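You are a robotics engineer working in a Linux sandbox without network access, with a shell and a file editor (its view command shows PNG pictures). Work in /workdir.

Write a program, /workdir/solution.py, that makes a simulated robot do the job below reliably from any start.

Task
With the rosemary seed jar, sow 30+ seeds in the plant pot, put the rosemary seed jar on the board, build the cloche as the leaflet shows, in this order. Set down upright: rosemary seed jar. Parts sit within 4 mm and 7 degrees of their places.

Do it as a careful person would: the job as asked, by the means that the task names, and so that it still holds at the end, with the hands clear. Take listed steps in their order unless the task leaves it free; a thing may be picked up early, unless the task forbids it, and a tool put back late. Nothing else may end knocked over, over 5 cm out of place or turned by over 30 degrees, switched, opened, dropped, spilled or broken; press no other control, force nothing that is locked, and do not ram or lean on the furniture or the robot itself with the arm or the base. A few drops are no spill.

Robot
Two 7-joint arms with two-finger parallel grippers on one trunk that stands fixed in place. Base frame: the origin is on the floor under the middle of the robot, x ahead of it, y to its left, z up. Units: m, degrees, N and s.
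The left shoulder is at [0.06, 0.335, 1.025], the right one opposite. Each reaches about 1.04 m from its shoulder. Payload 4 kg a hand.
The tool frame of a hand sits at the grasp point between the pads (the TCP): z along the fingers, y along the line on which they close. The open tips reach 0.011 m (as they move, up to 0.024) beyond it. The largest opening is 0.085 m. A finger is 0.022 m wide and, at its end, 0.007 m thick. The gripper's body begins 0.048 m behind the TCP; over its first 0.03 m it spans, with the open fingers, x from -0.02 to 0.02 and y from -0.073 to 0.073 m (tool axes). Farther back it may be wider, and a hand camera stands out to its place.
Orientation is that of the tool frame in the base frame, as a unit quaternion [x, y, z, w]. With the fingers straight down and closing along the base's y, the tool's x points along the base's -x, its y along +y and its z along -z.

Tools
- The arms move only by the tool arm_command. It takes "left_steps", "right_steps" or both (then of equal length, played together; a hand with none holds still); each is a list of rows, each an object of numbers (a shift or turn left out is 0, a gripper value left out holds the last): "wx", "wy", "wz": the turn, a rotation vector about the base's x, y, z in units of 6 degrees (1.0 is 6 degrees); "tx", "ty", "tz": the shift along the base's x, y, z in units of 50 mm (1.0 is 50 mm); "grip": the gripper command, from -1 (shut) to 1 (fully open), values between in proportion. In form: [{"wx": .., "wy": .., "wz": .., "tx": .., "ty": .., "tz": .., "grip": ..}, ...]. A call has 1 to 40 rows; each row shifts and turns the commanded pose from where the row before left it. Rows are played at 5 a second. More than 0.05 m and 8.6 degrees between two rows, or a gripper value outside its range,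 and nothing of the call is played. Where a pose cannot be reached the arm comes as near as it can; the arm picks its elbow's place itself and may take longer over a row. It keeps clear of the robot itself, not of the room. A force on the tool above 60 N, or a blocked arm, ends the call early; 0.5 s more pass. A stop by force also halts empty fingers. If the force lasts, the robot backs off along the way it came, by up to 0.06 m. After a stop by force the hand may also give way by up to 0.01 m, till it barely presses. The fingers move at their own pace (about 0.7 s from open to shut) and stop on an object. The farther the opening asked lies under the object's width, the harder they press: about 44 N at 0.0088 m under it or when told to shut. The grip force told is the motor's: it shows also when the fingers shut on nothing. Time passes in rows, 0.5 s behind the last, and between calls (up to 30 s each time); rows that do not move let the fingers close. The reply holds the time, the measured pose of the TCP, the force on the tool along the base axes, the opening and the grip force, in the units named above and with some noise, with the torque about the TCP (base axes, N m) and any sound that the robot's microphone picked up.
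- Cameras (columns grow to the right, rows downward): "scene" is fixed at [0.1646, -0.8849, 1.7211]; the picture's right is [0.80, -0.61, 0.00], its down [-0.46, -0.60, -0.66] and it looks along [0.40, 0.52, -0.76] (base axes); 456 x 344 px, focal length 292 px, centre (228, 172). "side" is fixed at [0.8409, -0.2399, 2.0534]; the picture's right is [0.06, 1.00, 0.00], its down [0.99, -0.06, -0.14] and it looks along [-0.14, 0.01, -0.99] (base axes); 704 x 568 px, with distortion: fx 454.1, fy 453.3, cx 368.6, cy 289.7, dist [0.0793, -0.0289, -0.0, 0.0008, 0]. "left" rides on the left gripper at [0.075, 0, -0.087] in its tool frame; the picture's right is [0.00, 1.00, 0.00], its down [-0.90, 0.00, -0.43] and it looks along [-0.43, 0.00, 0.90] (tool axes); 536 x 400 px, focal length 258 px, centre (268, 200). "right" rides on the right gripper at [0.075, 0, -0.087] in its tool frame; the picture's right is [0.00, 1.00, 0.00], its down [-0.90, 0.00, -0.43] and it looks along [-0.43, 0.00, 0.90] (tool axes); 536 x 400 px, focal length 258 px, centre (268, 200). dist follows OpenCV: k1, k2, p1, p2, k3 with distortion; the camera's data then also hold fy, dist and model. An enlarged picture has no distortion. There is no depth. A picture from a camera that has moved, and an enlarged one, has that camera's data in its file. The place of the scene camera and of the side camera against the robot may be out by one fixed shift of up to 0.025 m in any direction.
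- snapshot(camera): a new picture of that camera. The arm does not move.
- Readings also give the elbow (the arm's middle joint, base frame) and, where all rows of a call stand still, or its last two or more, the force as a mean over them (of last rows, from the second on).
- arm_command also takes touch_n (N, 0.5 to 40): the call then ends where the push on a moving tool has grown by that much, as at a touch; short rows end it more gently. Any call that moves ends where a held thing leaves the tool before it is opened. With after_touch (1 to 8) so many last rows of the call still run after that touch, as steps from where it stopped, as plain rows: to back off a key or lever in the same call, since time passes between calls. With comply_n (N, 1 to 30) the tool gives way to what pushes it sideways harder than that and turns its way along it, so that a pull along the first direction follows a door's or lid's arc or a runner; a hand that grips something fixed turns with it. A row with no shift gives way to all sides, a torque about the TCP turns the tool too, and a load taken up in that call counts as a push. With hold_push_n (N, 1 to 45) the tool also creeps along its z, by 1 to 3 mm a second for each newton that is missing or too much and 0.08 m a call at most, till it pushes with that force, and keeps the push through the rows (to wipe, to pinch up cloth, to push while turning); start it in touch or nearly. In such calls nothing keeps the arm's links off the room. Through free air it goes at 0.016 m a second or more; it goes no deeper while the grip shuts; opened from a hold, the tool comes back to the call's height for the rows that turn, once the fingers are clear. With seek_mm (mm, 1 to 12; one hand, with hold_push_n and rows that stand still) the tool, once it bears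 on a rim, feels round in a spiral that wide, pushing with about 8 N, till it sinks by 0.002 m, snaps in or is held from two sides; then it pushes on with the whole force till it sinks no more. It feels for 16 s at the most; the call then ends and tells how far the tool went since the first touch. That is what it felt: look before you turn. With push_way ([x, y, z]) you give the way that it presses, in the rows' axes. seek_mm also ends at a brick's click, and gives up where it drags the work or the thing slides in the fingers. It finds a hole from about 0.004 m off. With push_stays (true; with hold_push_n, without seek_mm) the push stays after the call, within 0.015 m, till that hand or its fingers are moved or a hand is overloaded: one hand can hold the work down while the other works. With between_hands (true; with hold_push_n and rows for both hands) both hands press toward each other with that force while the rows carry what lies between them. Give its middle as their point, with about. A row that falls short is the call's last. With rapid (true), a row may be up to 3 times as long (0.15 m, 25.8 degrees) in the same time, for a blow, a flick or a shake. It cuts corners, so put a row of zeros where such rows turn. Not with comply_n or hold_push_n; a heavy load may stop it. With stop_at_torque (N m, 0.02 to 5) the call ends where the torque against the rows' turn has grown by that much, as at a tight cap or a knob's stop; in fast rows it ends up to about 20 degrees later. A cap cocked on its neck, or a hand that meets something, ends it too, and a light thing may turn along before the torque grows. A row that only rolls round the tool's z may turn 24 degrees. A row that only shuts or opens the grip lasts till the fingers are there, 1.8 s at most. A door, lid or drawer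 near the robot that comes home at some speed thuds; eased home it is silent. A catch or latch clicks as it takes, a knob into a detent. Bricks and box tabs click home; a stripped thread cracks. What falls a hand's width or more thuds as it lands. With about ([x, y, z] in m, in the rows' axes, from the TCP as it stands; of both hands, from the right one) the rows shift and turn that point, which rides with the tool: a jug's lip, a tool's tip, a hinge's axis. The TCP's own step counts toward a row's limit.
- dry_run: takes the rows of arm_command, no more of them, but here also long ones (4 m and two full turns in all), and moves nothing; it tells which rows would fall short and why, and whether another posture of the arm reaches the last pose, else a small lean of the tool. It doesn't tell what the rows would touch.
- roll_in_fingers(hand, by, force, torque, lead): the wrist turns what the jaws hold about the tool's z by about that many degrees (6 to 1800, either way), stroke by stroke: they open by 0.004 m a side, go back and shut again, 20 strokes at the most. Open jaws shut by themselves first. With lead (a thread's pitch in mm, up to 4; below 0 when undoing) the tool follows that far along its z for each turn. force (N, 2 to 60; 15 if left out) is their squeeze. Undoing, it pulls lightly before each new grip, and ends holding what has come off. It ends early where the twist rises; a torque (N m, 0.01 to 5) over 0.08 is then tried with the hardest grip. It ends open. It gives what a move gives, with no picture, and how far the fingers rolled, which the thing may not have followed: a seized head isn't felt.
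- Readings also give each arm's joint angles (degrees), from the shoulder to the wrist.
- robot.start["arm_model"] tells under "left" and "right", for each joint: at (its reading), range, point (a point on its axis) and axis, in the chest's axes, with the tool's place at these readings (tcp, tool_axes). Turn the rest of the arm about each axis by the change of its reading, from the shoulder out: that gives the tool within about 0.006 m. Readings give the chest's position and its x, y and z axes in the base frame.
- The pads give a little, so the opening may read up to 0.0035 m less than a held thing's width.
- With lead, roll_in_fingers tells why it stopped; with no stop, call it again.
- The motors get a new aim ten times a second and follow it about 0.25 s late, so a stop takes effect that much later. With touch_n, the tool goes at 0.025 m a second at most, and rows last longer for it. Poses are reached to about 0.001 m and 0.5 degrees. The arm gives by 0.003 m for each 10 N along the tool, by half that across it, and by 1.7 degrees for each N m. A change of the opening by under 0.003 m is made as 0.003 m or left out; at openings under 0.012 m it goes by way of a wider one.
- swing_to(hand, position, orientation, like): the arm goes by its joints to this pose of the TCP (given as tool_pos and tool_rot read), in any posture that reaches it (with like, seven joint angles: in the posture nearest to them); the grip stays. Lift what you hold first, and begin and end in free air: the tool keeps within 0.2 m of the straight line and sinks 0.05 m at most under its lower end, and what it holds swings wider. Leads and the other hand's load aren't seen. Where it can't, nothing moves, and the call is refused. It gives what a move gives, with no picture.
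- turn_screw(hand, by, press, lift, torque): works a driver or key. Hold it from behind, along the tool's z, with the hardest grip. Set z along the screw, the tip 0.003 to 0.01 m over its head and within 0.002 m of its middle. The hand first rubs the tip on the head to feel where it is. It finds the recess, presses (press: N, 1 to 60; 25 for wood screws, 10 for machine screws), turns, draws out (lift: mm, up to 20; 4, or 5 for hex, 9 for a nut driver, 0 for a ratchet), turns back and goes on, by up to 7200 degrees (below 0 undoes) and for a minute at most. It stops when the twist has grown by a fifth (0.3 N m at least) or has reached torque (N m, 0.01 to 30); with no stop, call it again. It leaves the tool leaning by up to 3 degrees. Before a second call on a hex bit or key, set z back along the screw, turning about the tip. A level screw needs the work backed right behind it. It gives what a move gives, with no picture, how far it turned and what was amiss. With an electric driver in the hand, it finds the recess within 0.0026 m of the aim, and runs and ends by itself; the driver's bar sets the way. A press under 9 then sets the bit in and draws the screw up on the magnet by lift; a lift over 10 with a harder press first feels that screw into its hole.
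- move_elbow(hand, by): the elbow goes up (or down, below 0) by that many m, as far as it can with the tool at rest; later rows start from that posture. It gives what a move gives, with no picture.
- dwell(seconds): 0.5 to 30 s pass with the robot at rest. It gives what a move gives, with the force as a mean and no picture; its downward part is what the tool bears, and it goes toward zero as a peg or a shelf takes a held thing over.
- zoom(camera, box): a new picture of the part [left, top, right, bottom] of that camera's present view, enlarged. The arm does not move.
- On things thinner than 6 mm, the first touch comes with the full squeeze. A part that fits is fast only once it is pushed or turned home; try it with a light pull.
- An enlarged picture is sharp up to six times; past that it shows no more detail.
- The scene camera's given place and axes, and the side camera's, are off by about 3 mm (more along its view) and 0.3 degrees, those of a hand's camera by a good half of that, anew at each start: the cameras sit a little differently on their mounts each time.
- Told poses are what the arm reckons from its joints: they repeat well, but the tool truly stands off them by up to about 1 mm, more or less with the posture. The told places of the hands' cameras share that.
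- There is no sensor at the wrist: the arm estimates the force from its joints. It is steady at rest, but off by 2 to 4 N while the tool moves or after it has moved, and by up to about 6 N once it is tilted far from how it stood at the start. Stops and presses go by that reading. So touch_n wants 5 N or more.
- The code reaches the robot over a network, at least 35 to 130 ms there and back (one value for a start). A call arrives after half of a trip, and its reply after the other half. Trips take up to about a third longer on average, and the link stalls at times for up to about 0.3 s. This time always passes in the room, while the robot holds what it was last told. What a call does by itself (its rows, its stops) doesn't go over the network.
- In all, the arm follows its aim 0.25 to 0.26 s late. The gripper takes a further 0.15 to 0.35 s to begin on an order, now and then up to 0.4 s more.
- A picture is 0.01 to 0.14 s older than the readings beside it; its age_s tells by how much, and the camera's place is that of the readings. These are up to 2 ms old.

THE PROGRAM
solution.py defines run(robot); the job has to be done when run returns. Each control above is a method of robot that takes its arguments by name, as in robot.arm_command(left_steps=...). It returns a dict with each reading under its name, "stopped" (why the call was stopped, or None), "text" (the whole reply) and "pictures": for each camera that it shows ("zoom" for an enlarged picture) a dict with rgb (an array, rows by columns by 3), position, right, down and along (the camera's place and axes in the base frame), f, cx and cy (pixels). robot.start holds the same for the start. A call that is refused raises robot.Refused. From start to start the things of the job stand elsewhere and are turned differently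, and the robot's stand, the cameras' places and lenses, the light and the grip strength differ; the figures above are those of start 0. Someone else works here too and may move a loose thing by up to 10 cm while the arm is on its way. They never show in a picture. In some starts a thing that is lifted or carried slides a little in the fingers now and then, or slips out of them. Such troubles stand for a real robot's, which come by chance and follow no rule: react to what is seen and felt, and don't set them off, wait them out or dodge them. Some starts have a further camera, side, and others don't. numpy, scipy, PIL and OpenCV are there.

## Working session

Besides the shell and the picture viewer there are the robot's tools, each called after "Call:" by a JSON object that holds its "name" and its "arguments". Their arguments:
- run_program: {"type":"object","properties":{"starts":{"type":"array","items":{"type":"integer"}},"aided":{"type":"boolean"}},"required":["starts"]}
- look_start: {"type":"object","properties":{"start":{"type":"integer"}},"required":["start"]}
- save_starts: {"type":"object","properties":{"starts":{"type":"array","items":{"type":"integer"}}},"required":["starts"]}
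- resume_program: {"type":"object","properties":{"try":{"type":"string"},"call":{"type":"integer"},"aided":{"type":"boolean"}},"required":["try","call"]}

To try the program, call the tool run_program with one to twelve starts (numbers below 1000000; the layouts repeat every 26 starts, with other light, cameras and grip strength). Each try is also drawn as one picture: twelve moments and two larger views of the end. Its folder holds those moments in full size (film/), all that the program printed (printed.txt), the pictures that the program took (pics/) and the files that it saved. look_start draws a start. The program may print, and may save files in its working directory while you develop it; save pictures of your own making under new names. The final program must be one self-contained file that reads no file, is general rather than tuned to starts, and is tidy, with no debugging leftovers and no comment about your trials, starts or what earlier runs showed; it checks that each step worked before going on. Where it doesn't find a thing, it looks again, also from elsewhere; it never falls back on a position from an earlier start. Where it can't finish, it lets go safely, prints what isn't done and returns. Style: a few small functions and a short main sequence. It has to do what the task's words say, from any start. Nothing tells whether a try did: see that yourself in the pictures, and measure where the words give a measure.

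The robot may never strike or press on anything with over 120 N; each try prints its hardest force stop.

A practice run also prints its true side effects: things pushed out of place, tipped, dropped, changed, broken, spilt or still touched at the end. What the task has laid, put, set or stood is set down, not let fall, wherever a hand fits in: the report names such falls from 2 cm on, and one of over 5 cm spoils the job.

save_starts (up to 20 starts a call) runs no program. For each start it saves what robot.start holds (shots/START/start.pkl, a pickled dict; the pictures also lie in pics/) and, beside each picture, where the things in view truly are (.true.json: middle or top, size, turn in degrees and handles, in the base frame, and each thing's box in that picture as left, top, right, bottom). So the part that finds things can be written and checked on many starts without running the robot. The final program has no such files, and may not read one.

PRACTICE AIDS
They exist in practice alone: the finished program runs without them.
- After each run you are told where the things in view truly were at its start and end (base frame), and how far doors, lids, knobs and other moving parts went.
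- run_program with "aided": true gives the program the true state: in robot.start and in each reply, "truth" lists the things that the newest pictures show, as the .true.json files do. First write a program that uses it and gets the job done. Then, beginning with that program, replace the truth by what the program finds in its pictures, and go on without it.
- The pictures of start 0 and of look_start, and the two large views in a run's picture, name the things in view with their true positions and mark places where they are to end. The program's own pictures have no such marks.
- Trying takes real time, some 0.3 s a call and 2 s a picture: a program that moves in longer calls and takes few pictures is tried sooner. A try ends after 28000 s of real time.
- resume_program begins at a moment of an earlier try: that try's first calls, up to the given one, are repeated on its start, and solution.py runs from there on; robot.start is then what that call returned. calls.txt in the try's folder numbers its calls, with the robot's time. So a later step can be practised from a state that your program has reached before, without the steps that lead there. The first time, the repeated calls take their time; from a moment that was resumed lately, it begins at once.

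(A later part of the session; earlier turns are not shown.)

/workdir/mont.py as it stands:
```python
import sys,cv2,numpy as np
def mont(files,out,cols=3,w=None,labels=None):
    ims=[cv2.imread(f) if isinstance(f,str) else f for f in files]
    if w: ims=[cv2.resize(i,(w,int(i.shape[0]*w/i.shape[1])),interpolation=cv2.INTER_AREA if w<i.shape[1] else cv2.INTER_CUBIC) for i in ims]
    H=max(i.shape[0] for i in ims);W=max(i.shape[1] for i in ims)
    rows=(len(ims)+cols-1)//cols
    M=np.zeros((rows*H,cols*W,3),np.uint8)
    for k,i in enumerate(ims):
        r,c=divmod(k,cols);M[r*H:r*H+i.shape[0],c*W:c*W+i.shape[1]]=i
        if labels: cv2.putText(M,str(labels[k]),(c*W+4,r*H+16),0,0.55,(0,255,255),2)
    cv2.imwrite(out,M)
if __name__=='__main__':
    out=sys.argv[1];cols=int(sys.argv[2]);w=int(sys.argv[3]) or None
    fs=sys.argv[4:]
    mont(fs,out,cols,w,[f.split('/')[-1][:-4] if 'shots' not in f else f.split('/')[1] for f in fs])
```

```bash
cd /workdir && cat src/e_steps.py src/y_dev.py
```

```text
# ---------------------------------------------------------------- finding the things

LOOKOUTS = [(0.45, 0.0), (0.60, 0.0), (0.36, 0.0), (0.50, 0.22), (0.50, -0.22)]
FIRST_HEIGHTS = {'thermometer': BOARD + HOLDER_FLOOR, 'jar': MAT, 'pot': MAT}

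# How far from its guess a thing is looked for: level, in height (from near only) and in yaw.
REACHES = {'board': (0.1, 0, 10), 'holder': (0.016, 0.004, 8), 'dish': (0.012, 0, 0), 'thermometer': (0.016, 0, 0),
           'stake': (0.008, 0, 4)}


def locate(bench, arm, name, guess=None, look=None, leeway=1.0):
    """Looks for a thing near a guess, or near where it was last seen, and notes where it is."""
    guess = bench.at[name] if guess is None else guess
    level, up, yaw = REACHES.get(name, (0.012, 0.005, 0))
    near = np.linalg.norm(guess - arm.camera.eye) < 0.36
    pose = arm.camera.measure(look or name, guess, leeway * ways(level, up * near, yaw), bench.yaw.get(name, 0))
    if pose is None:
        return False
    bench.at[name] = pose[:3]
    if not LOOKS[name].round:
        bench.yaw[name] = pose[5]
    if name == 'holder':
        bench.at['stake'] = bench.hole('stake')
        bench.at['thermometer'][2], bench.at['dish'][2] = bench.at['stake'][2], pose[2]
    return True


def search(bench, arm, view, name):
    """Tries the likeliest places of a wide picture in enlarged ones."""
    height = bench.at[name][2] if name in bench.at else FIRST_HEIGHTS.get(name, BOARD)
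    grid = np.array([(x, y, height, 0, 0, 0) for x in np.arange(0.42, 1.12, 0.004)
                     for y in np.arange(-0.55, 0.65, 0.004)])
    scores = np.concatenate([match(view, LOOKS[name], part, 2) for part in np.array_split(grid, 10)]) @ LOOKS[name].weights
    for _ in range(4):
        best = grid[np.argmax(scores), :3]
        if locate(bench, arm, name, best):
            return True
        scores[np.linalg.norm(grid[:, :3] - best, axis=1) < 0.03] = -np.inf
    return False


def find(bench, arm, view, name):
    """The dish's sockets tell how it and the board are turned; the thermometer leads to the holder."""
    if name == 'board':
        if 'dish' not in bench.yaw:
            return False
        bench.yaw.setdefault('board', bench.yaw['dish'])
        return locate(bench, arm, 'board', at_height(bench.at['dish'], BOARD))
    if name == 'stake':
        if 'board' not in bench.yaw or not search(bench, arm, view, 'thermometer'):
            return False
        across = heading(bench.yaw.setdefault('holder', bench.yaw['board']) + 90)
        return locate(bench, arm, 'holder', bench.at['thermometer'] - ROD_OFFSET * across - HOLDER_FLOOR * Z)
    if not search(bench, arm, view, name):
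        return False
    if name == 'dish':
        pose = arm.camera.measure('sockets', bench.at['dish'], ways(0.004, 0, 180))
        if pose is not None:
            bench.yaw['dish'] = pose[5]
    return name != 'dish' or name in bench.yaw


def lookouts(bench, places=LOOKOUTS):
    """Brings an arm to one place above the table after another."""
    for x, y in places:
        yield begin(bench, [pose_plan(bench, (x, y, 1.28), attitude(0, 36, 180))])[0]


def survey(bench, names, optional=()):
    """Finds things, from as many lookouts as it takes."""
    missing = [*optional, *names]
    for arm in lookouts(bench):
        view = arm.camera.whole()
        missing = [name for name in missing if not find(bench, arm, view, name)]
        if not missing:
            break
    if set(missing) & set(names):
        raise Trouble('not found standing: ' + ', '.join(missing))


def count_seeds(bench, arm):
    """The number of seeds that show on the soil, by the area of their colour."""
    if not locate(bench, arm, 'pot'):
        return 0
    view, _ = arm.camera.close_up(LOOKS['pot'], np.r_[bench.at['pot'], 0, 0, 0][None])
    pitch = 0.0003
    grid = np.array(list(itertools.product(np.arange(-0.04, 0.04, pitch), repeat=2)))
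    soil = bench.at['pot'] + np.insert(grid[np.linalg.norm(grid, axis=1) < 0.038], 2, 0.078, axis=1)
    redness, grey = (view.sample(layer, view.local(soil)) for layer in ('redness', 'grey'))
    return (redness - np.median(redness) > 10 + 0.3 * np.median(grey)).sum() * pitch ** 2 / SEED_AREA


# ---------------------------------------------------------------- taking and carrying

PLAY = {'jar': ways(0.007, 0.010, tilt=10, pivot=0.06), 'pot': ways(0.007, 0.008, tilt=8, pivot=0.082),
        'stake': ways(0.001, 0, tilt=7, pivot=0.114), 'thermometer': ways(0.001, 0.005, tilt=10, pivot=0.114),
        'dome': ways(0.005, 0.008, tilt=7, pivot=0.18), 'plug': ways(0.006, 0.007)}


def inspect(arm):
    """Measures how the held thing lies in the fingers."""
    name = arm.load.name
    for _ in range(2 * (arm.read('width') > GRIPS[name].empty)):
        pose = arm.camera.measure('held ' + name, arm.foot, PLAY[name], bearing(arm.rot.apply(Y)),
                                  arm.rot.apply(arm.load.axis), gain=0.15 * (name in RODS))
        if pose is not None:
            return arm.hold(name, pose[:3], turns(pose).apply(Z))
    raise Setback(f'the {name} has slipped')


def carry(arm, poses, **speed):
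    """Moves with a load; where the robot stops for a slip, goes on only if the load is still there."""
    for pose in poses:
        for _ in range(4):
            stopped = arm.follow([pose], **speed)
            if not stopped:
                break
            arm.wait(0.7)
            inspect(arm)
        if stopped:
            raise Setback(stopped)


def close_in(bench, arm, name, path):
    """Goes to the grasp in short moves, and looks before each that the thing is still there."""
    grip, rot = GRIPS[name], path[0][1]
    landmark = 'holder' if name == 'stake' else name
    arm.grip(grip.opening)
    if grip.roll and not locate(bench, arm, landmark):
        raise Setback(f'the {name} was moved')
    for share in (1, 0.65, 0.3, 0):
        stopped = arm.move(tcp_for(name, bench.at[name], rot) - share * grip.standoff * rot.apply(Z), rot,
                           step=0.03 if share == 1 else 0.012)
        if stopped or not locate(bench, arm, landmark, leeway=1 if share == 1 else 0.3):
            arm.shift((share - 1) * grip.standoff * rot.apply(Z), step=0.012)
            raise Setback(stopped or f'the {name} was moved')
    arm.move(tcp_for(name, bench.at[name], rot), step=0.004)


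def fetch(bench, name):
    """Takes a thing and lifts it a little; gives the arm and the lean of its hand."""
    arm, path = begin(bench, plans_for(bench, name))
    close_in(bench, arm, name, path)
    arm.grip(GRIPS[name].squeeze)
    arm.wait(0.8)
    arm.hold(name, bench.at[name], Z)
    arm.taken_as = path[0][1]
    carry(arm, [(arm.aim[0] + (0.04 if name in RODS else 0.018) * Z, arm.aim[1])], step=0.008)
    inspect(arm)
    return arm, np.degrees(np.arccos(-path[0][1].apply(Z)[2]))


def pose_for(arm, foot, rot=None, axis=Z):
    """The pose of the TCP, turned as little as can be from rot, that has the load's foot and axis as given."""
    rot = arm.aim[1] if rot is None else rot
    rot = Rot.align_vectors([axis], [rot.apply(arm.load.axis)])[0] * rot
    return foot - rot.apply(arm.load.foot), rot


def cross_over(bench, arm, foot, rot, axis=Z):
    """Carries the load upright to a place, high enough for all that stands between."""
    height = max(foot[2], arm.foot[2], bench.height_over(arm.load.name, arm.foot, foot))
    carry(arm, [pose_for(arm, at_height(arm.foot, height))], step=0.015, turn=3)
    carry(arm, [pose_for(arm, at_height(foot, height), rot, axis), pose_for(arm, foot, rot, axis)], step=0.018, turn=3)
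    inspect(arm)


def bring_over(bench, arm, lean, aside=0.0, axis=Z):
    """Carries the load to above its seat; gives the seat."""
    name = arm.load.name
    _, _, path = best_way(arm, [place_leg(bench, name, lean)], swing=False)
    above, seat = (pos - tcp_for(name, 0 * Z, rot) for pos, rot in path[:2])
    cross_over(bench, arm, above + aside, path[0][1], axis)
    return seat


def line_up(arm, foot, axis=Z):
    """Sets the load's foot and axis, and takes up what the arm falls short."""
    carry(arm, [pose_for(arm, foot, axis=axis)], step=0.008, turn=2)
    for _ in range(3):
        if apart(arm.pos, arm.aim[0]) > 0.004:
            raise Setback('the arm falls short')
        if apart(arm.foot, foot) > 0.0003:
            arm.shift(foot - arm.foot)


def lower(arm, height, step=0.002, touch=6):
    """Straight down till the load's foot is at that height; tells whether it met something before."""
    return bool(arm.shift((height - arm.foot[2]) * Z, step=step, touch_n=touch))


def release(bench, arm):
    name, foot = arm.load.name, arm.foot
    arm.grip(GRIPS[name].opening)
    arm.load, bench.at[name] = None, foot
    away = arm.rot.apply(-Z) if GRIPS[name].roll else Z
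    arm.shift((0.08 if GRIPS[name].roll else 0.04) * away, step=0.012)


def put_back(bench, arm, home):
    """The load may have slid unseen, so it goes back high and comes down by touch."""
    height = max(arm.foot[2], bench.height_over(arm.load.name, arm.foot, home)) + 0.03
    way = [pose_for(arm, at_height(arm.foot, height)), pose_for(arm, at_height(home, height), arm.taken_as),
           pose_for(arm, home + 0.04 * Z, arm.taken_as)]
    for pose in way:
        for _ in range(3):
            if not arm.follow([pose], step=0.015, turn=3):
                break
    lower(arm, home[2] - 0.003, step=0.003)


def let_go(bench):
    """Puts what a hand may still hold back where it was taken, and lifts the hands."""
    for arm in bench.arms:
        if arm.load:
            name = arm.load.name
            home = bench.hole(name) if name in RODS else bench.at[name]
            if arm.read('width') > GRIPS[name].empty:
                put_back(bench, arm, home)
            release(bench, arm)
            bench.at[name] = home
        rise(arm)


# ---------------------------------------------------------------- the steps

def pour(bench, arm, lean):
    """Empties the jar over the pot's middle, after a last look at the pot with the jar on its side."""
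    _, _, path = best_way(arm, [pour_leg(bench), place_leg(bench, 'jar', lean)], swing=False)
    cross_over(bench, arm, at_height(bench.at['pot'], JAR_ALOFT), path[0][1])
    carry(arm, path[1:6])
    planned = bench.at['pot']
    if not locate(bench, arm, 'pot'):
        carry(arm, path[4::-1])
        raise Setback('the pot is not where it was')
    path = [(pos + bench.at['pot'] - planned, rot) for pos, rot in path]
    carry(arm, path[6:9])
    carry(arm, path[9:12], turn=3)
    arm.wait(1.0)
    carry(arm, path[12:], turn=8)
    inspect(arm)


def watch(bench, arm, name):
    """Asks the parked hand's camera whether a thing that the load hides has been moved."""
    before, watcher = bench.at[name], bench.other(arm)
    seen = locate(bench, watcher, name) or search(bench, watcher, watcher.camera.whole(), name)
    if seen and apart(bench.at[name], before) > 0.01:
        raise Setback(f'the {name} was moved')
    bench.at[name] = before


def settle(arm, height, step=0.002):
    """Sets the load down, and sees that it stands upright and as low as its seat."""
    lower(arm, height - 0.005, step)
    inspect(arm)
    if arm.foot[2] > height + 0.005 or arm.rot.apply(arm.load.axis)[2] < np.cos(np.radians(5)):
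        raise Setback(f'the {arm.load.name} caught on something')


def set_jar(bench, arm, lean):
    pour(bench, arm, lean)
    spot = bring_over(bench, arm, lean)
    line_up(arm, spot + 0.012 * Z)
    inspect(arm)
    line_up(arm, spot + 0.008 * Z)
    settle(arm, spot[2])
    release(bench, arm)


def set_pot(bench, arm, lean):
    seat = bring_over(bench, arm, lean)
    line_up(arm, seat + 0.018 * Z)
    watch(bench, arm, 'dish')
    inspect(arm)
    line_up(arm, seat + 0.014 * Z)
    settle(arm, seat[2], step=0.0015)
    release(bench, arm)


def sight_socket(bench, arm):
    """The middle of the top of the socket that the held rod is for."""
    name = arm.load.name
    expected = bench.seat(name) + (SOCKET_TOP - DISH_FLOOR) * Z
    pose = arm.camera.measure(name + ' socket', expected, ways(0.005, 0, 3 * (name == 'stake')), bench.yaw['dish'])
    if pose is None:
        raise Setback(f'the socket for the {name} is not where it was')
    return pose[:3]


def set_rod(bench, arm, lean):
    """The rod passes the pot's rim a little to the outside; where it misses, the touch tells its tip's height."""
    name = arm.load.name
    out = bench.outward(name)
    axis = Z + 0.04 * out * (name == 'thermometer')
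    seat = bring_over(bench, arm, lean, 0.004 * out, axis)
    line_up(arm, seat + 0.04 * Z + 0.003 * out, axis)
    for _ in range(5):
        inspect(arm)
        socket = sight_socket(bench, arm)
        line_up(arm, socket + 0.004 * Z, axis)
        if not lower(arm, socket[2] - 0.015) or arm.foot[2] < socket[2] - 0.008:
            return release(bench, arm)
        arm.hold(name, at_height(arm.foot, socket[2]), arm.rot.apply(arm.load.axis))
        arm.shift(0.016 * Z, step=0.004)
    raise Setback(f'the {name} does not go into its socket')


def set_dome(bench, arm, lean):
    """The dome passes the rods' tops midway between them, as they may lean, and is centred below them."""
    out = bench.outward('thermometer')
    aside = out * (0.0025 + out @ ((bench.at['stake'] + bench.at['thermometer']) / 2 - bench.at['dish']))
    bring_over(bench, arm, lean)
    for _ in range(3):
        if not locate(bench, arm, 'dish', look='dish under glass'):
            raise Setback('the dish is not where it was')
        seat = bench.seat('dome')
        line_up(arm, seat + aside + 0.128 * Z)
        if not lower(arm, seat[2] + 0.03, step=0.005):
            line_up(arm, seat + 0.024 * Z)
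            lower(arm, seat[2] - 0.006, step=0.003)
            if arm.foot[2] < seat[2] + 0.004:
                return release(bench, arm)
        arm.shift((seat[2] + 0.13 - arm.foot[2]) * Z, step=0.01)
        inspect(arm)
    raise Setback('the dome does not go down')


def press(arm, top):
    """Pushes down on a place with the shut fingertips."""
    arm.grip(0)
    arm.move(top + 0.014 * Z - arm.aim[1].apply(FINGERTIP), step=0.012)
    arm.shift(-0.034 * Z, step=0.002, touch_n=38)
    arm.shift(0.06 * Z, step=0.012)
    arm.grip(0.085)


def set_plug(bench, arm, lean):
    """The plug is started in its hole from the grip, and then pushed home."""
    bring_over(bench, arm, lean)
    for _ in range(3):
        if not locate(bench, arm, 'dome', look='held dome'):
            raise Setback('the dome is not where it was')
        seat = bench.seat('plug')
        line_up(arm, seat + 0.016 * Z)
        lower(arm, seat[2] - 0.006, touch=14)
        inspect(arm)
        if arm.foot[2] < seat[2] + 0.009:
            release(bench, arm)
            return press(arm, seat + 0.025 * Z)
        arm.shift(0.025 * Z, step=0.004)
        inspect(arm)
    raise Setback('the plug does not go in')


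SETTERS = {'jar': set_jar, 'pot': set_pot, 'stake': set_rod, 'thermometer': set_rod, 'dome': set_dome, 'plug': set_plug}


def sits(bench, arm, name):
    """Whether the thing is seen standing in its place."""
    seat = at_height(bench.at[name], bench.at['board'][2]) if name == 'jar' else bench.seat(name)
    bench.yaw['stake'] = bench.yaw['dish']
    if not locate(bench, arm, name, seat):
        return False
    return apart(bench.at[name], seat) < (0.014 if name in RODS else 0.006) and abs(bench.at[name][2] - seat[2]) < 0.004


def put(bench, name):
    """Takes a thing to its place; after a setback, looks around and starts over."""
    for _ in range(4):
        try:
            arm, lean = fetch(bench, name)
            SETTERS[name](bench, arm, lean)
            if sits(bench, arm, name) or any(sits(bench, arm, name) for arm in lookouts(bench, LOOKOUTS[:2])):
                return
            print(f'The {name} does not sit in its place.')
        except Setback as setback:
            print(f'Setback: {setback}.')
            let_go(bench)
        survey(bench, [name], optional=['pot' if name == 'jar' else SEATS[name][0]])
    raise Trouble(f'the {name} could not be put in its place')


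def sow(bench):
    for _ in range(2):
        put(bench, 'jar')
        if any(count_seeds(bench, arm) >= SEEDS_WANTED for arm in lookouts(bench, LOOKOUTS[1::-1])):
            return
    raise Trouble('too few seeds show in the pot')


def run(robot):
    bench = Bench(robot)
    to_do = list(GRIPS)
    try:
        survey(bench, ['dish', 'board', 'stake', 'dome', 'plug', 'jar', 'pot'])
        while to_do:
            if to_do[0] == 'jar':
                sow(bench)
            else:
                put(bench, to_do[0])
            to_do.pop(0)
        print('Done: the seeds are sown, the jar is on the board and the cloche is built.')
    except (Trouble, robot.Refused) as trouble:
        print(f'Stopped: {trouble}. Not done: {", ".join(to_do)}.')
    let_go(bench)


# ======================= development hooks
import pickle, time, builtins, traceback
NAMES={'rosemary seed jar':'jar','plant pot':'pot','cloche dish':'dish','plant stake':'stake','stem thermometer':'thermometer','clear dome':'dome','vent plug':'plug','stake holder':'holder','cloche leaflet':'leaflet','cloche board':'board'}
D=dict(n=0,T={},last={},t=0,pic=None,score=0,calls=0,bench=None,rel=None)
def log(*a):
    with open('log.txt','a') as f: builtins.print(f"{D['t']:5.0f} c{D['calls']}",*a,file=f)
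def print(*a): log('PRINT',*a); builtins.print(*a)
def mm(v): return '['+' '.join('%.1f'%(1000*x) for x in v)+']'
class Spy:
    def __init__(s,r): s.r=r; s.start=r.start; s.Refused=r.Refused
    def __getattr__(s,k):
        def call(**a):
            D['calls']+=1
            try: r=getattr(s.r,k)(**a)
            except s.r.Refused as e: log('REFUSED',k,e); raise
            D['t']=r.get('t',D['t'])
            if k=='zoom':
                D['pic']=r['pictures']['zoom']; D['T']={NAMES[t['name']]:t for t in r.get('truth') or [] if t['name'] in NAMES and 'centre' in t}
                held=[a.load.name for a in D['bench'].arms if a.load] if D['bench'] else []
                for t in r.get('truth') or []:
                    if 'centre' not in t: continue
                    n=NAMES.get(t['name'],t['name']); o=D['last'].get(n)
                    if n not in held and o and np.linalg.norm(np.subtract(t['centre'],o['centre']))>0.0025: log('MOVED',n,mm(np.subtract(t['centre'],o['centre'])),'yaw',t['yaw']-o['yaw'],'tilt',t['tilt'])
                    D['last'][n]=None if n in held else t
            elif r['stopped'] or 'out of reach' in r['text'] or any(w in r['text'] for w in ('sound','heard','thud','click')):
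                h='left' if 'left_steps' in a or a.get('hand')=='left' else 'right'
                extra=[l[:90] for l in r['text'].split('\n') if not l.startswith(('head pan','t:','left_','right_','chest','left joints','right joints','truth','stopped'))]
                log('stop:',str(r['stopped'])[:60],'F',r[h+'_wrist_force'],'w',r[h+'_width'],extra)
            return r
        return call
_fit=fit
def fit(view,look,pose,reach,gain=0.0):
    p=_fit(view,look._replace(least=np.array([[-9.0]])),pose,reach,gain); s=match(view,look,p[None])[0]
    D['fit']=(p,s@look.weights,s,pose); return p if (s[:look.least.shape[1]]>=look.least).all(1).any() else None
def truth_for(name,pose):
    T=D['T']; ax=turns(pose).apply(Z); base=name.replace('held ','').replace(' under glass','')
    if name.endswith('socket') and 'dish' in T:
        d=T['dish']; return pose[:3]-np.r_[d['centre'][:2],d['foot_top_z'][0]+SOCKET_TOP]-SOCKET_RADIUS*heading(d['yaw'])*(1 if name[0]=='t' else -1),d
    if name=='sockets': base='dish'
    if name=='board' and 'board' not in T: base='dish'
    if base not in T: return None,None
    t=T[base]; h=(t['foot_top_z'][1]-t['foot_top_z'][0])/2
    return np.r_[(pose[:3]+h*ax-t['centre'])[:2],pose[2]-t['foot_top_z'][name=='board' and base=='board']],t
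_measure=Camera.measure
def measure(self,name,foot,reach,yaw=0.0,axis=Z,gain=0.0):
    D['fit']=None; r=_measure(self,name,foot,reach,yaw,axis,gain); arm=self.arm
    if D['fit'] is None: log('  see',name,'out of view'); return r
    p,s,o,guess=D['fit']; e,t=truth_for(name,p); D['n']+=1; tag='%03d_%s'%(D['n'],name.replace(' ','-'))
    held=bool(arm.load and arm.load.name==name.replace('held ',''))
    cv2.imwrite(tag+'.png',D['pic']['rgb'][:,:,::-1])
    pickle.dump(dict({k:v for k,v in D['pic'].items() if k!='rgb'},name=name,eye=self.eye,guess=guess,reach=reach,pose=p,score=s,outline=o[0],shares=o,truth=D['T'],err=e,held=held,tcp=arm.pos,quat=arm.rot.as_quat(),ok=r is not None,ctx=D.get('ctx'),load=arm.load and arm.load.name),open(tag+'.pkl','wb'))
    x=''
    if e is not None:
        x='err '+mm(e)
        if not LOOKS[name].round and 'pot' not in name: x+=' dyaw %.1f'%((p[5]-t['yaw']+90)%180-90)
        if held: x+=' tilt %.1f/%s'%(np.hypot(*p[3:5]),t['tilt'])
    log('  see' if r is not None else '  NOT',tag,' '.join('%.2f'%x for x in o[:2]),'d',mm(p[:3]-guess[:3]),x,'w %.1f'%(1000*arm.read('width')) if held else '')
    return r
Camera.measure=measure
_whole=Camera.whole
def whole(self):
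    v=_whole(self); D['n']+=1; tag='%03d_whole'%D['n']; cv2.imwrite(tag+'.png',v.rgb[:,:,::-1].astype(np.uint8))
    pickle.dump(dict(name='whole',eye=v.eye,f=v.f,cx=v.centre[0]+0.5,cy=v.centre[1]+0.5,right=v.axes[0],down=v.axes[1],along=v.axes[2],truth=D['T']),open(tag+'.pkl','wb')); return v
Camera.whole=whole
def traced(f,show=None):
    def g(*a,**k):
        old=D.get('ctx'); D['ctx']=f.__name__
        try: r=f(*a,**k)
        finally: D['ctx']=old
        if show: log(f.__name__,show(r,*a))
        return r
    return g
def desc(r):
    e=r.as_euler('ZYZ',degrees=True); return f'y{e[0]:.0f} l{180-e[1]:.0f}'
_best=best_way
def best_way(arm,legs,swing):
    r=_best(arm,legs,swing); D.setdefault('costs',[]).append(arm.hand[0]+'%.0f'%r[0]); return r
begin=traced(begin,lambda r,*a:(r[0].hand,desc(r[1][0][1]),D.pop('costs')))
bring_over=traced(bring_over,lambda r,b,arm,*a:(desc(arm.rot),D.pop('costs')))
lower=traced(lower,lambda r,arm,h,*a:(r,'foot %.4f aim %.4f'%(arm.foot[2],h),arm.read('wrist_force').tolist()))
count_seeds=traced(count_seeds,lambda r,*a:'%.0f'%r)
sits=traced(sits,lambda r,b,arm,n:(n,bool(r)))
search,close_in,inspect=traced(search),traced(close_in),traced(inspect)
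watch=traced(watch)
_Bench=Bench
def Bench(robot):
    D['bench']=_Bench(robot); return D['bench']
_run=run
def run(robot):
    try: _run(Spy(robot))
    except Exception: print('EXC',traceback.format_exc()[-900:])
    L=D['last']
    if L.get('dish'):
        d=L['dish']; c=np.array(d['centre'])
        for n,u in(('pot',0),('stake',-1),('thermometer',1),('dome',0),('plug',0)):
            if L.get(n): log('END',n,mm((L[n]['centre']-c-u*SOCKET_RADIUS*heading(d['yaw']))[:2]),'z %.0f'%(1000*(L[n]['foot_top_z'][0]-d['foot_top_z'][0]-SEATS[n][1]-DISH_FLOOR*(n=='plug'))),'tilt',L[n]['tilt'])
```

```bash
cd /workdir && cat w/ed.py w/sum.sh w/show.py w/t9.py && ls runs | tail -50 && ls runs/022s49 | head -20
```

```text
def sub(f,a,b,n=1):
    s=open(f).read(); assert s.count(a)>=1,(f,a); open(f,'w').write(s.replace(a,b) if n==0 else s.replace(a,b,n))
def between(f,a,b,new):
    s=open(f).read(); i=s.index(a); j=s.index(b,i) if b else len(s); open(f,'w').write(s[:i]+new+s[j:])
A,B,C,Dd,E,Yd=['/workdir/src/'+x for x in 'a_base.py b_arm.py c_eyes.py d_paths.py e_steps.py y_dev.py'.split()]
for d in /workdir/runs/$1_start*; do echo "== ${d##*_} seeds $(grep count_seeds $d/log.txt | awk '{print $4}' | tr '\n' ' ') $(grep END $d/log.txt | sed 's/.*END //; s/tilt /t/; s/thermometer/th/; s/z -\?0 //; s/\.0//g' | tr '\n' ';' | cut -c1-230)"; done
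exec(open('/workdir/w/eye.py').read())
ims=[]; size=int(sys.argv[2])
for a in sys.argv[3:]:
    run,n=a.split('/'); r,s=run.split('s')
    for c in recs('*',f'{r}_start{s}',False):
        if c['tag'].split('/')[1].startswith(n):
            c['rgb']=cv2.imread('/workdir/runs/'+c['tag'].replace('_s','_start',1)+'.png')[:,:,::-1]
            v=view(c); im=cv2.resize((255*(v.rgb[:,:,::-1]/255)**0.8).astype(np.uint8),None,fx=size/v.rgb.shape[1],fy=size/v.rgb.shape[1],interpolation=cv2.INTER_AREA)
            if c['name'] in LOOKS:
                for p in px(v,LOOKS[c['name']],c['pose'])*size/v.rgb.shape[1]: cv2.circle(im,(int(p[0]*4),int(p[1]*4)),4,(255,0,255),-1,cv2.LINE_AA,2)
            cv2.putText(im,c['tag'][4:],(3,14),0,0.45,(0,255,255),1); ims.append(im)
mont(ims,'/workdir/w/o.png',int(sys.argv[1]))
# replay with the present looks: stats per look and context
exec(open('/workdir/w/eye.py').read())
G={}
for pat in sys.argv[2:]:
  for c in recs(pat,sys.argv[1]):
    if c['name']=='whole' or c['err'] is None: continue
    name=c['name']; base=name.replace('held ','').replace(' under glass','')
    if c['held'] or (name=='dome' and c['load']=='plug'): name='held '+base
    v=view(c); look=LOOKS[name]; g=c['guess'].copy()
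    u=px(v,look,g); ins=((u>0)&(u<v.rgb.shape[1::-1])).all(1); look=look._replace(outline=look.outline[ins])
    p=bfit(v,look,g,c['reach'],0.15*(c['held'] and base in RODS)); s=match(v,look,p[None])[0]
    t=c['truth'].get(base)
    if not t: continue
    h=(t['foot_top_z'][1]-t['foot_top_z'][0])/2; e=1000*np.r_[(p[:3]+h*turns(p).apply(Z)-t['centre'])[:2],p[2]-t['foot_top_z'][0]]
    good=np.hypot(*e[:2])<(9 if name in RODS else 7) and abs(e[2])<10; ok=(s[:look.least.shape[1]]>=look.least).all(1).any()
    G.setdefault((name,c['ctx']),[]).append((good,ok,s[0],s[1] if len(s)>1 else 0,*e))
    if good!=ok: print('  ',c['tag'],'good' if good else 'bad',s[:2],e)
for k,a in sorted(G.items(),key=str):
    a=np.array(a); g=a[a[:,0]>0]; b=a[a[:,0]==0]
    s='%-19s %-11s %s'%(*k,LOOKS[k[0]].least.ravel())
    if len(g): s+=' n%3d min %.2f %.2f med %.2f %.2f xy %.1f/%.1f z %.1f..%.1f'%(len(g),*g[:,2:4].min(0),*np.median(g[:,2:4],0),np.median(np.hypot(g[:,4],g[:,5])),np.hypot(g[:,4],g[:,5]).max(),g[:,6].min(),g[:,6].max())
    if len(b): s+='  BAD n%d max %.2f %.2f'%(len(b),*b[:,2:4].max(0))
    print(s)
014_start1
014_start4
015_start1
016_start1
018_start0
018_start2
019_start0
019_start21
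020_start26
020_start27
020_start28
020_start29
020_start30
020_start31
020_start32
020_start33
020_start34
020_start35
020_start36
020_start37
021_start38
021_start39
021_start40
021_start41
021_start42
021_start43
021_start44
021_start45
021_start46
021_start47
021_start48
021_start49
022_start38
022_start40
022_start44
022_start46
022_start47
022_start49
022_start50
022_start51
022_start52
022_start53
022_start54
022_start55
023_start0
023_start1
023_start12
023_start23
023_start24
023_start3ls: cannot access 'runs/022s49': No such file or directory
```

```bash
cd /workdir && cat w/eye.py && grep -h "thermometer " runs/022_start*/log.txt | grep -v "held\|socket\|END" | head -70
```

```text
import sys,time,glob,pickle; sys.path[:0]=['/workdir/w','/workdir']
exec(open('/workdir/w/clean.py').read())
from mont import mont
np.set_printoptions(linewidth=200,suppress=True,precision=2)
def recs(pattern,runs='*',rgb=True):
    out=[]
    for f in sorted(glob.glob(f'/workdir/runs/{runs}/[0-9][0-9][0-9]_{pattern}.pkl')):
        c=pickle.load(open(f,'rb'))
        if 'eye' not in c: continue
        c['tag']=f.split('runs/')[-1][:-4].replace('start','s')
        if rgb: c['rgb']=cv2.imread(f[:-4]+'.png')[:,:,::-1]
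        out.append(c)
    return out
def view(c): return View(c,c['eye'])
def foot(c,n):
    t=c['truth'][n]; return np.r_[t['centre'][:2],t['foot_top_z'][0],0,0,t['yaw']]
def px(view,look,pose): return view.pixels(outline_at(view,look,*placing(view,look,np.array([pose],float)))[0])[0]
def over(view,look,pose,size=400,margin=1.15,gamma=0.7,label=None):
    u=px(view,look,pose); H,W=view.rgb.shape[:2]; v=np.clip(u,0,[W,H]); m=(v.min(0)+v.max(0))/2; r=max(12,(v.max(0)-v.min(0)).max()/2*margin); k=size/(2*r)
    M=np.array([[k,0,size/2-k*m[0]],[0,k,size/2-k*m[1]]])
    im=cv2.warpAffine((255*(view.rgb[:,:,::-1]/255)**gamma).astype(np.uint8),M,(size,size),flags=cv2.INTER_CUBIC)
    for p in (u-m)*k+size/2: cv2.circle(im,(int(p[0]*4),int(p[1]*4)),5,(255,0,255),-1,cv2.LINE_AA,2)
    if label: cv2.putText(im,label,(3,14),0,0.45,(0,255,255),1)
    return im
def sc(v,look,q):
    return float(match(v,look,np.array([q],float))[0,0])
def bfit(v,look,g,reach,gain=0.0): return fit(v,look._replace(least=np.array([[-9.0]])),g,reach,gain)
def tune(make,p0,items,reach,rounds=3,span=0.0015):
    p=np.array(p0,float)
    for r in range(rounds):
        if reach is not None:
            for it in items: it[1]=bfit(it[0],make(*p),it[2] if len(it)>2 else it[1],reach)
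        for k in range(len(p)):
            ds=np.linspace(-span,span,31)
            s=[np.mean([sc(it[0],make(*(p+d*np.eye(len(p))[k])),it[1]) for it in items]) for d in ds]
            p[k]+=ds[np.argmax(s)]
        print((p*1000).round(2),round(max(s),3))
    return p
   23 c11   see 005_thermometer 0.74 0.72 d [-0.3 -1.8 0.0] err [5.7 -3.8 1.0] 
  260 c163   see 050_thermometer 0.69 1.00 d [-4.6 2.1 0.0] err [0.1 -1.7 2.9] 
  261 c165   see 051_thermometer 0.67 1.00 d [-0.3 0.2 0.0] err [-0.1 -1.5 2.9] 
  263 c167   see 052_thermometer 0.55 1.00 d [-0.1 0.5 0.0] err [-0.3 -1.0 2.9] 
  264 c169   see 053_thermometer 0.51 1.00 d [-1.1 1.2 0.0] err [-1.4 0.2 2.9] 
  295 c192   see 058_thermometer 0.62 1.00 d [-1.3 4.9 0.0] err [-0.7 0.8 2.9] 
   12 c11   see 005_thermometer 0.70 1.00 d [2.4 1.8 0.0] err [4.4 1.8 1.0] 
  239 c160   see 047_thermometer 0.59 1.00 d [-0.8 0.4 0.0] err [2.6 2.2 0.1] 
  240 c162   see 048_thermometer 0.58 1.00 d [-0.1 0.0 0.0] err [2.5 2.2 0.1] 
  242 c164   see 049_thermometer 0.52 1.00 d [-0.2 -0.0 0.0] err [2.2 2.1 0.1] 
  243 c166   see 050_thermometer 0.48 1.00 d [0.2 -0.2 0.0] err [2.4 1.9 0.1] 
  269 c186   see 055_thermometer 0.54 0.63 d [-1.7 -6.1 0.0] err [-0.5 -3.6 0.1] 
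   15 c11   see 005_thermometer 0.68 1.00 d [0.3 0.9 0.0] err [4.3 4.9 1.0] 
   16 c12   see 005_thermometer 0.68 1.00 d [1.9 3.2 0.0] err [4.9 2.2 1.0] 
  260 c160   see 047_thermometer 0.50 1.00 d [-0.8 1.1 0.0] err [3.1 3.2 0.8] 
  261 c162   see 048_thermometer 0.48 1.00 d [-0.8 0.0 0.0] err [2.3 3.2 0.8] 
  263 c164   see 049_thermometer 0.55 1.00 d [-0.3 0.4 0.0] err [2.0 3.6 0.8] 
  264 c166   see 050_thermometer 0.54 1.00 d [-0.6 0.3 0.0] err [1.4 3.8 0.8] 
  291 c187   see 055_thermometer 0.62 0.99 d [1.1 -5.6 0.0] err [0.6 -3.4 0.8] 
   11 c11   see 005_thermometer 0.71 0.93 d [0.4 -1.6 0.0] err [1.4 -3.6 1.0] 
  245 c168   see 051_thermometer 0.60 1.00 d [-1.6 0.1 0.0] err [-0.2 -3.4 1.3] 
  247 c170   see 052_thermometer 0.58 1.00 d [-0.3 0.5 0.0] err [-0.5 -2.9 1.3] 
  248 c172   see 053_thermometer 0.53 0.99 d [-0.2 0.6 0.0] err [-0.7 -2.3 1.3] 
  249 c174   see 054_thermometer 0.45 1.00 d [0.3 -0.8 0.0] err [-0.4 -3.1 1.3] 
  304 c203   NOT 062_thermometer 0.22 1.00 d [0.7 -1.6 0.0] err [289.7 -253.6 7.3] 
  304 c204   NOT 063_thermometer 0.19 1.00 d [0.2 0.2 0.0] err [-10.8 20.2 7.3] 
  304 c205   NOT 064_thermometer 0.29 0.00 d [3.8 -1.0 0.0] err [172.8 -309.0 7.3] 
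  304 c206   NOT 065_thermometer 0.24 0.00 d [3.4 -2.4 0.0] err [-175.6 -2.4 7.3] 
  312 c212   NOT 067_thermometer 0.20 1.00 d [-1.4 -0.5 0.0] err [315.6 -268.5 7.3] 
  312 c213   NOT 068_thermometer 0.16 0.95 d [2.5 1.0 0.0] err [43.5 -347.0 7.3] 
  312 c214   NOT 069_thermometer 0.31 0.00 d [-1.0 -6.6 0.0] err [212.0 625.4 7.3] 
  312 c215   NOT 070_thermometer 0.33 0.00 d [-2.3 -3.6 0.0] err [-165.3 60.4 7.3] 
  317 c221   see 072_thermometer 0.34 1.00 d [0.5 -1.8 0.0] err [-2.5 18.2 7.3] 
  333 c225   NOT 073_thermometer 0.20 0.00 d [1.3 -0.8 0.0] err [-1.2 17.4 7.3] 
  334 c226 PRINT Setback: the thermometer was moved.
  356 c236   NOT 077_thermometer 0.28 1.00 d [1.0 -0.7 0.0] err [290.0 -248.7 7.3] 
  356 c237   NOT 078_thermometer 0.29 1.00 d [1.8 0.1 0.0] err [14.8 20.1 7.3] 
  356 c238   NOT 079_thermometer 0.29 0.00 d [4.4 -2.5 0.0] err [173.4 -302.5 7.3] 
  356 c239   NOT 080_thermometer 0.21 0.74 d [-1.7 5.1 0.0] err [47.3 -326.9 7.3] 
  376 c246   NOT 082_thermometer 0.20 1.00 d [-1.4 -0.4 0.0] err [315.6 -268.4 7.3] 
  376 c247   NOT 083_thermometer 0.20 1.00 d [1.8 -0.6 0.0] err [42.8 19.4 7.3] 
  376 c248   NOT 084_thermometer 0.13 0.90 d [-2.6 0.5 0.0] err [34.4 -343.5 7.3] 
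  376 c249   NOT 085_thermometer 0.32 0.00 d [1.2 -8.1 0.0] err [210.2 627.9 7.3] 
  381 c255   see 087_thermometer 0.33 1.00 d [0.9 -2.1 0.0] err [-2.1 17.9 7.3] 
  396 c259   NOT 088_thermometer 0.21 0.00 d [-13.0 -5.9 0.0] err [-15.1 12.1 7.3] 
  397 c260 PRINT Setback: the thermometer was moved.
  419 c270   NOT 092_thermometer 0.28 1.00 d [1.8 -0.1 0.0] err [14.8 19.9 7.3] 
  419 c271   NOT 093_thermometer 0.26 1.00 d [1.2 -0.8 0.0] err [290.2 -248.8 7.3] 
  419 c272   NOT 094_thermometer 0.29 0.00 d [4.4 -2.9 0.0] err [173.4 -302.9 7.3] 
  419 c273   NOT 095_thermometer 0.25 0.89 d [-2.1 4.4 0.0] err [46.9 -327.6 7.3] 
  439 c280   NOT 097_thermometer 0.20 1.00 d [-1.1 -0.2 0.0] err [315.9 -268.2 7.3] 
  439 c281   NOT 098_thermometer 0.14 0.91 d [5.9 -1.7 0.0] err [42.9 -345.7 7.3] 
  439 c282   NOT 099_thermometer 0.20 1.00 d [-1.7 -0.3 0.0] err [43.3 19.7 7.3] 
  439 c283   NOT 100_thermometer 0.27 0.00 d [2.1 -0.3 0.0] err [-156.9 191.7 7.3] 
  444 c289   NOT 102_thermometer 0.23 1.00 d [-0.5 0.6 0.0] err [-27.5 20.6 7.3] 
  444 c290   NOT 103_thermometer 0.32 0.00 d [0.7 -0.1 0.0] err [-18.3 207.9 7.3] 
  444 c291   NOT 104_thermometer 0.32 0.00 d [-0.4 -1.8 0.0] err [204.6 -309.8 7.3] 
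  444 c292   NOT 105_thermometer 0.20 0.59 d [0.8 -1.8 0.0] err [273.8 -269.8 7.3] 
  448 c298   NOT 107_thermometer 0.17 1.00 d [-0.8 -1.4 0.0] err [20.2 62.6 7.3] 
  448 c299   NOT 108_thermometer 0.23 0.00 d [-11.7 2.6 0.0] err [193.3 654.6 7.3] 
  448 c300   NOT 109_thermometer 0.33 0.00 d [-1.3 1.4 0.0] err [-4.3 101.4 7.3] 
  448 c301   NOT 110_thermometer 0.27 0.00 d [-0.1 -10.2 0.0] err [-83.1 389.8 7.3] 
  464 c308   NOT 112_thermometer 0.29 1.00 d [-5.7 4.3 0.0] err [291.3 -287.7 7.3] 
  464 c309   NOT 113_thermometer 0.20 0.72 d [-2.1 5.6 0.0] err [98.9 -394.4 7.3] 
  464 c310   NOT 114_thermometer 0.26 0.00 d [2.5 1.6 0.0] err [3.5 37.6 7.3] 
  464 c311   NOT 115_thermometer 0.26 0.71 d [8.4 -7.4 0.0] err [-2.6 104.6 7.3] 
   18 c12   see 005_thermometer 0.69 1.00 d [1.5 -0.0 0.0] err [1.5 2.0 1.0] 
  253 c156   see 050_thermometer 0.58 1.00 d [1.4 1.4 0.0] err [2.9 3.3 0.6] 
  254 c158   see 051_thermometer 0.55 1.00 d [0.2 -0.1 0.0] err [3.2 3.2 0.6] 
  256 c160   see 052_thermometer 0.47 1.00 d [0.3 0.0 0.0] err [3.5 3.2 0.6] 
```

```bash
cd /workdir && grep -n "thermometer" runs/022_start49/log.txt | head -30; python w/show.py 4 380 022s49/005 022s49/05 022s47/05 022s38/05 >/dev/null; echo done
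```

```text
5:   18 c12   see 005_thermometer 0.69 1.00 d [1.5 -0.0 0.0] err [1.5 2.0 1.0] 
66:  253 c156   see 050_thermometer 0.58 1.00 d [1.4 1.4 0.0] err [2.9 3.3 0.6] 
67:  254 c158   see 051_thermometer 0.55 1.00 d [0.2 -0.1 0.0] err [3.2 3.2 0.6] 
68:  256 c160   see 052_thermometer 0.47 1.00 d [0.3 0.0 0.0] err [3.5 3.2 0.6] 
69:  257 c162   NOT 053_thermometer 0.29 0.97 d [-1.9 -1.0 0.0] err [1.5 2.3 0.6] 
70:  259 c163 PRINT Setback: the thermometer was moved.
74:  268 c172   see 057_thermometer 0.69 1.00 d [2.4 0.9 0.0] err [2.4 2.9 0.6] 
76:  280 c176   see 058_thermometer 0.34 1.00 d [-5.2 11.2 0.0] err [-2.8 14.1 0.6] 
77:  281 c178   NOT 059_thermometer 0.27 1.00 d [-1.5 0.4 0.0] err [-4.3 14.5 0.6] 
78:  282 c179 PRINT Setback: the thermometer was moved.
82:  289 c188   see 063_thermometer 0.69 1.00 d [2.3 0.3 0.0] err [2.3 2.3 0.6] 
84:  300 c192   see 064_thermometer 0.56 0.92 d [0.5 1.2 0.0] err [2.8 3.5 0.6] 
85:  301 c194   see 065_thermometer 0.52 0.82 d [0.1 0.1 0.0] err [2.9 3.6 0.6] 
86:  303 c196   see 066_thermometer 0.51 0.77 d [-1.2 0.4 0.0] err [1.7 4.0 0.6] 
87:  304 c198   see 067_thermometer 0.48 0.75 d [-0.2 0.5 0.0] err [1.5 4.5 0.6] 
89:  310 c203   see 068_held-thermometer 0.75 d [-1.0 -2.5 -0.6] err [-0.7 0.9 -0.4] tilt 1.2/1 w 13.5
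90:  317 c207   see 069_held-thermometer 0.65 d [0.0 0.0 0.0] err [-1.0 0.8 -0.2] tilt 2.4/3 w 13.5
92:  322 c211   see 070_held-thermometer 0.42 d [2.5 -2.0 -0.6] err [0.1 0.1 -0.9] tilt 2.0/3 w 13.5
93:  322 c212   NOT 071_thermometer-socket 0.09 d [-2.8 0.2 0.0] err [-4.1 0.1 -0.4] 
94:  322 c212 PRINT Setback: the socket for the thermometer is not where it was.
100:  344 c227   NOT 075_thermometer 0.23 1.00 d [-1.2 -0.8 0.0] err [202.8 -590.8 13.6] 
101:  344 c228   NOT 076_thermometer 0.24 0.00 d [12.4 2.3 0.0] err [120.4 296.3 13.6] 
102:  344 c229   NOT 077_thermometer 0.34 0.00 d [1.1 -0.2 0.0] err [-182.9 53.8 13.6] 
103:  344 c230   NOT 078_thermometer 0.35 0.00 d [1.6 0.9 0.0] err [-42.4 -397.1 13.6] 
105:  350 c236   NOT 080_thermometer 0.25 1.00 d [-1.1 -1.4 0.0] err [226.9 -591.4 13.6] 
106:  350 c237   NOT 081_thermometer 0.35 0.00 d [1.8 -0.1 0.0] err [-114.2 -86.1 13.6] 
107:  350 c238   NOT 082_thermometer 0.21 0.00 d [0.3 -2.2 0.0] err [-87.7 -60.2 13.6] 
108:  350 c239   NOT 083_thermometer 0.36 0.00 d [-1.1 -3.4 0.0] err [-257.1 -141.4 13.6] 
110:  356 c245   NOT 085_thermometer 0.28 1.00 d [2.7 0.6 0.0] err [186.7 -573.4 13.6] 
111:  356 c246   NOT 086_thermometer 0.24 0.00 d [1.7 -1.6 0.0] err [-146.3 -251.6 13.6] 
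done
```

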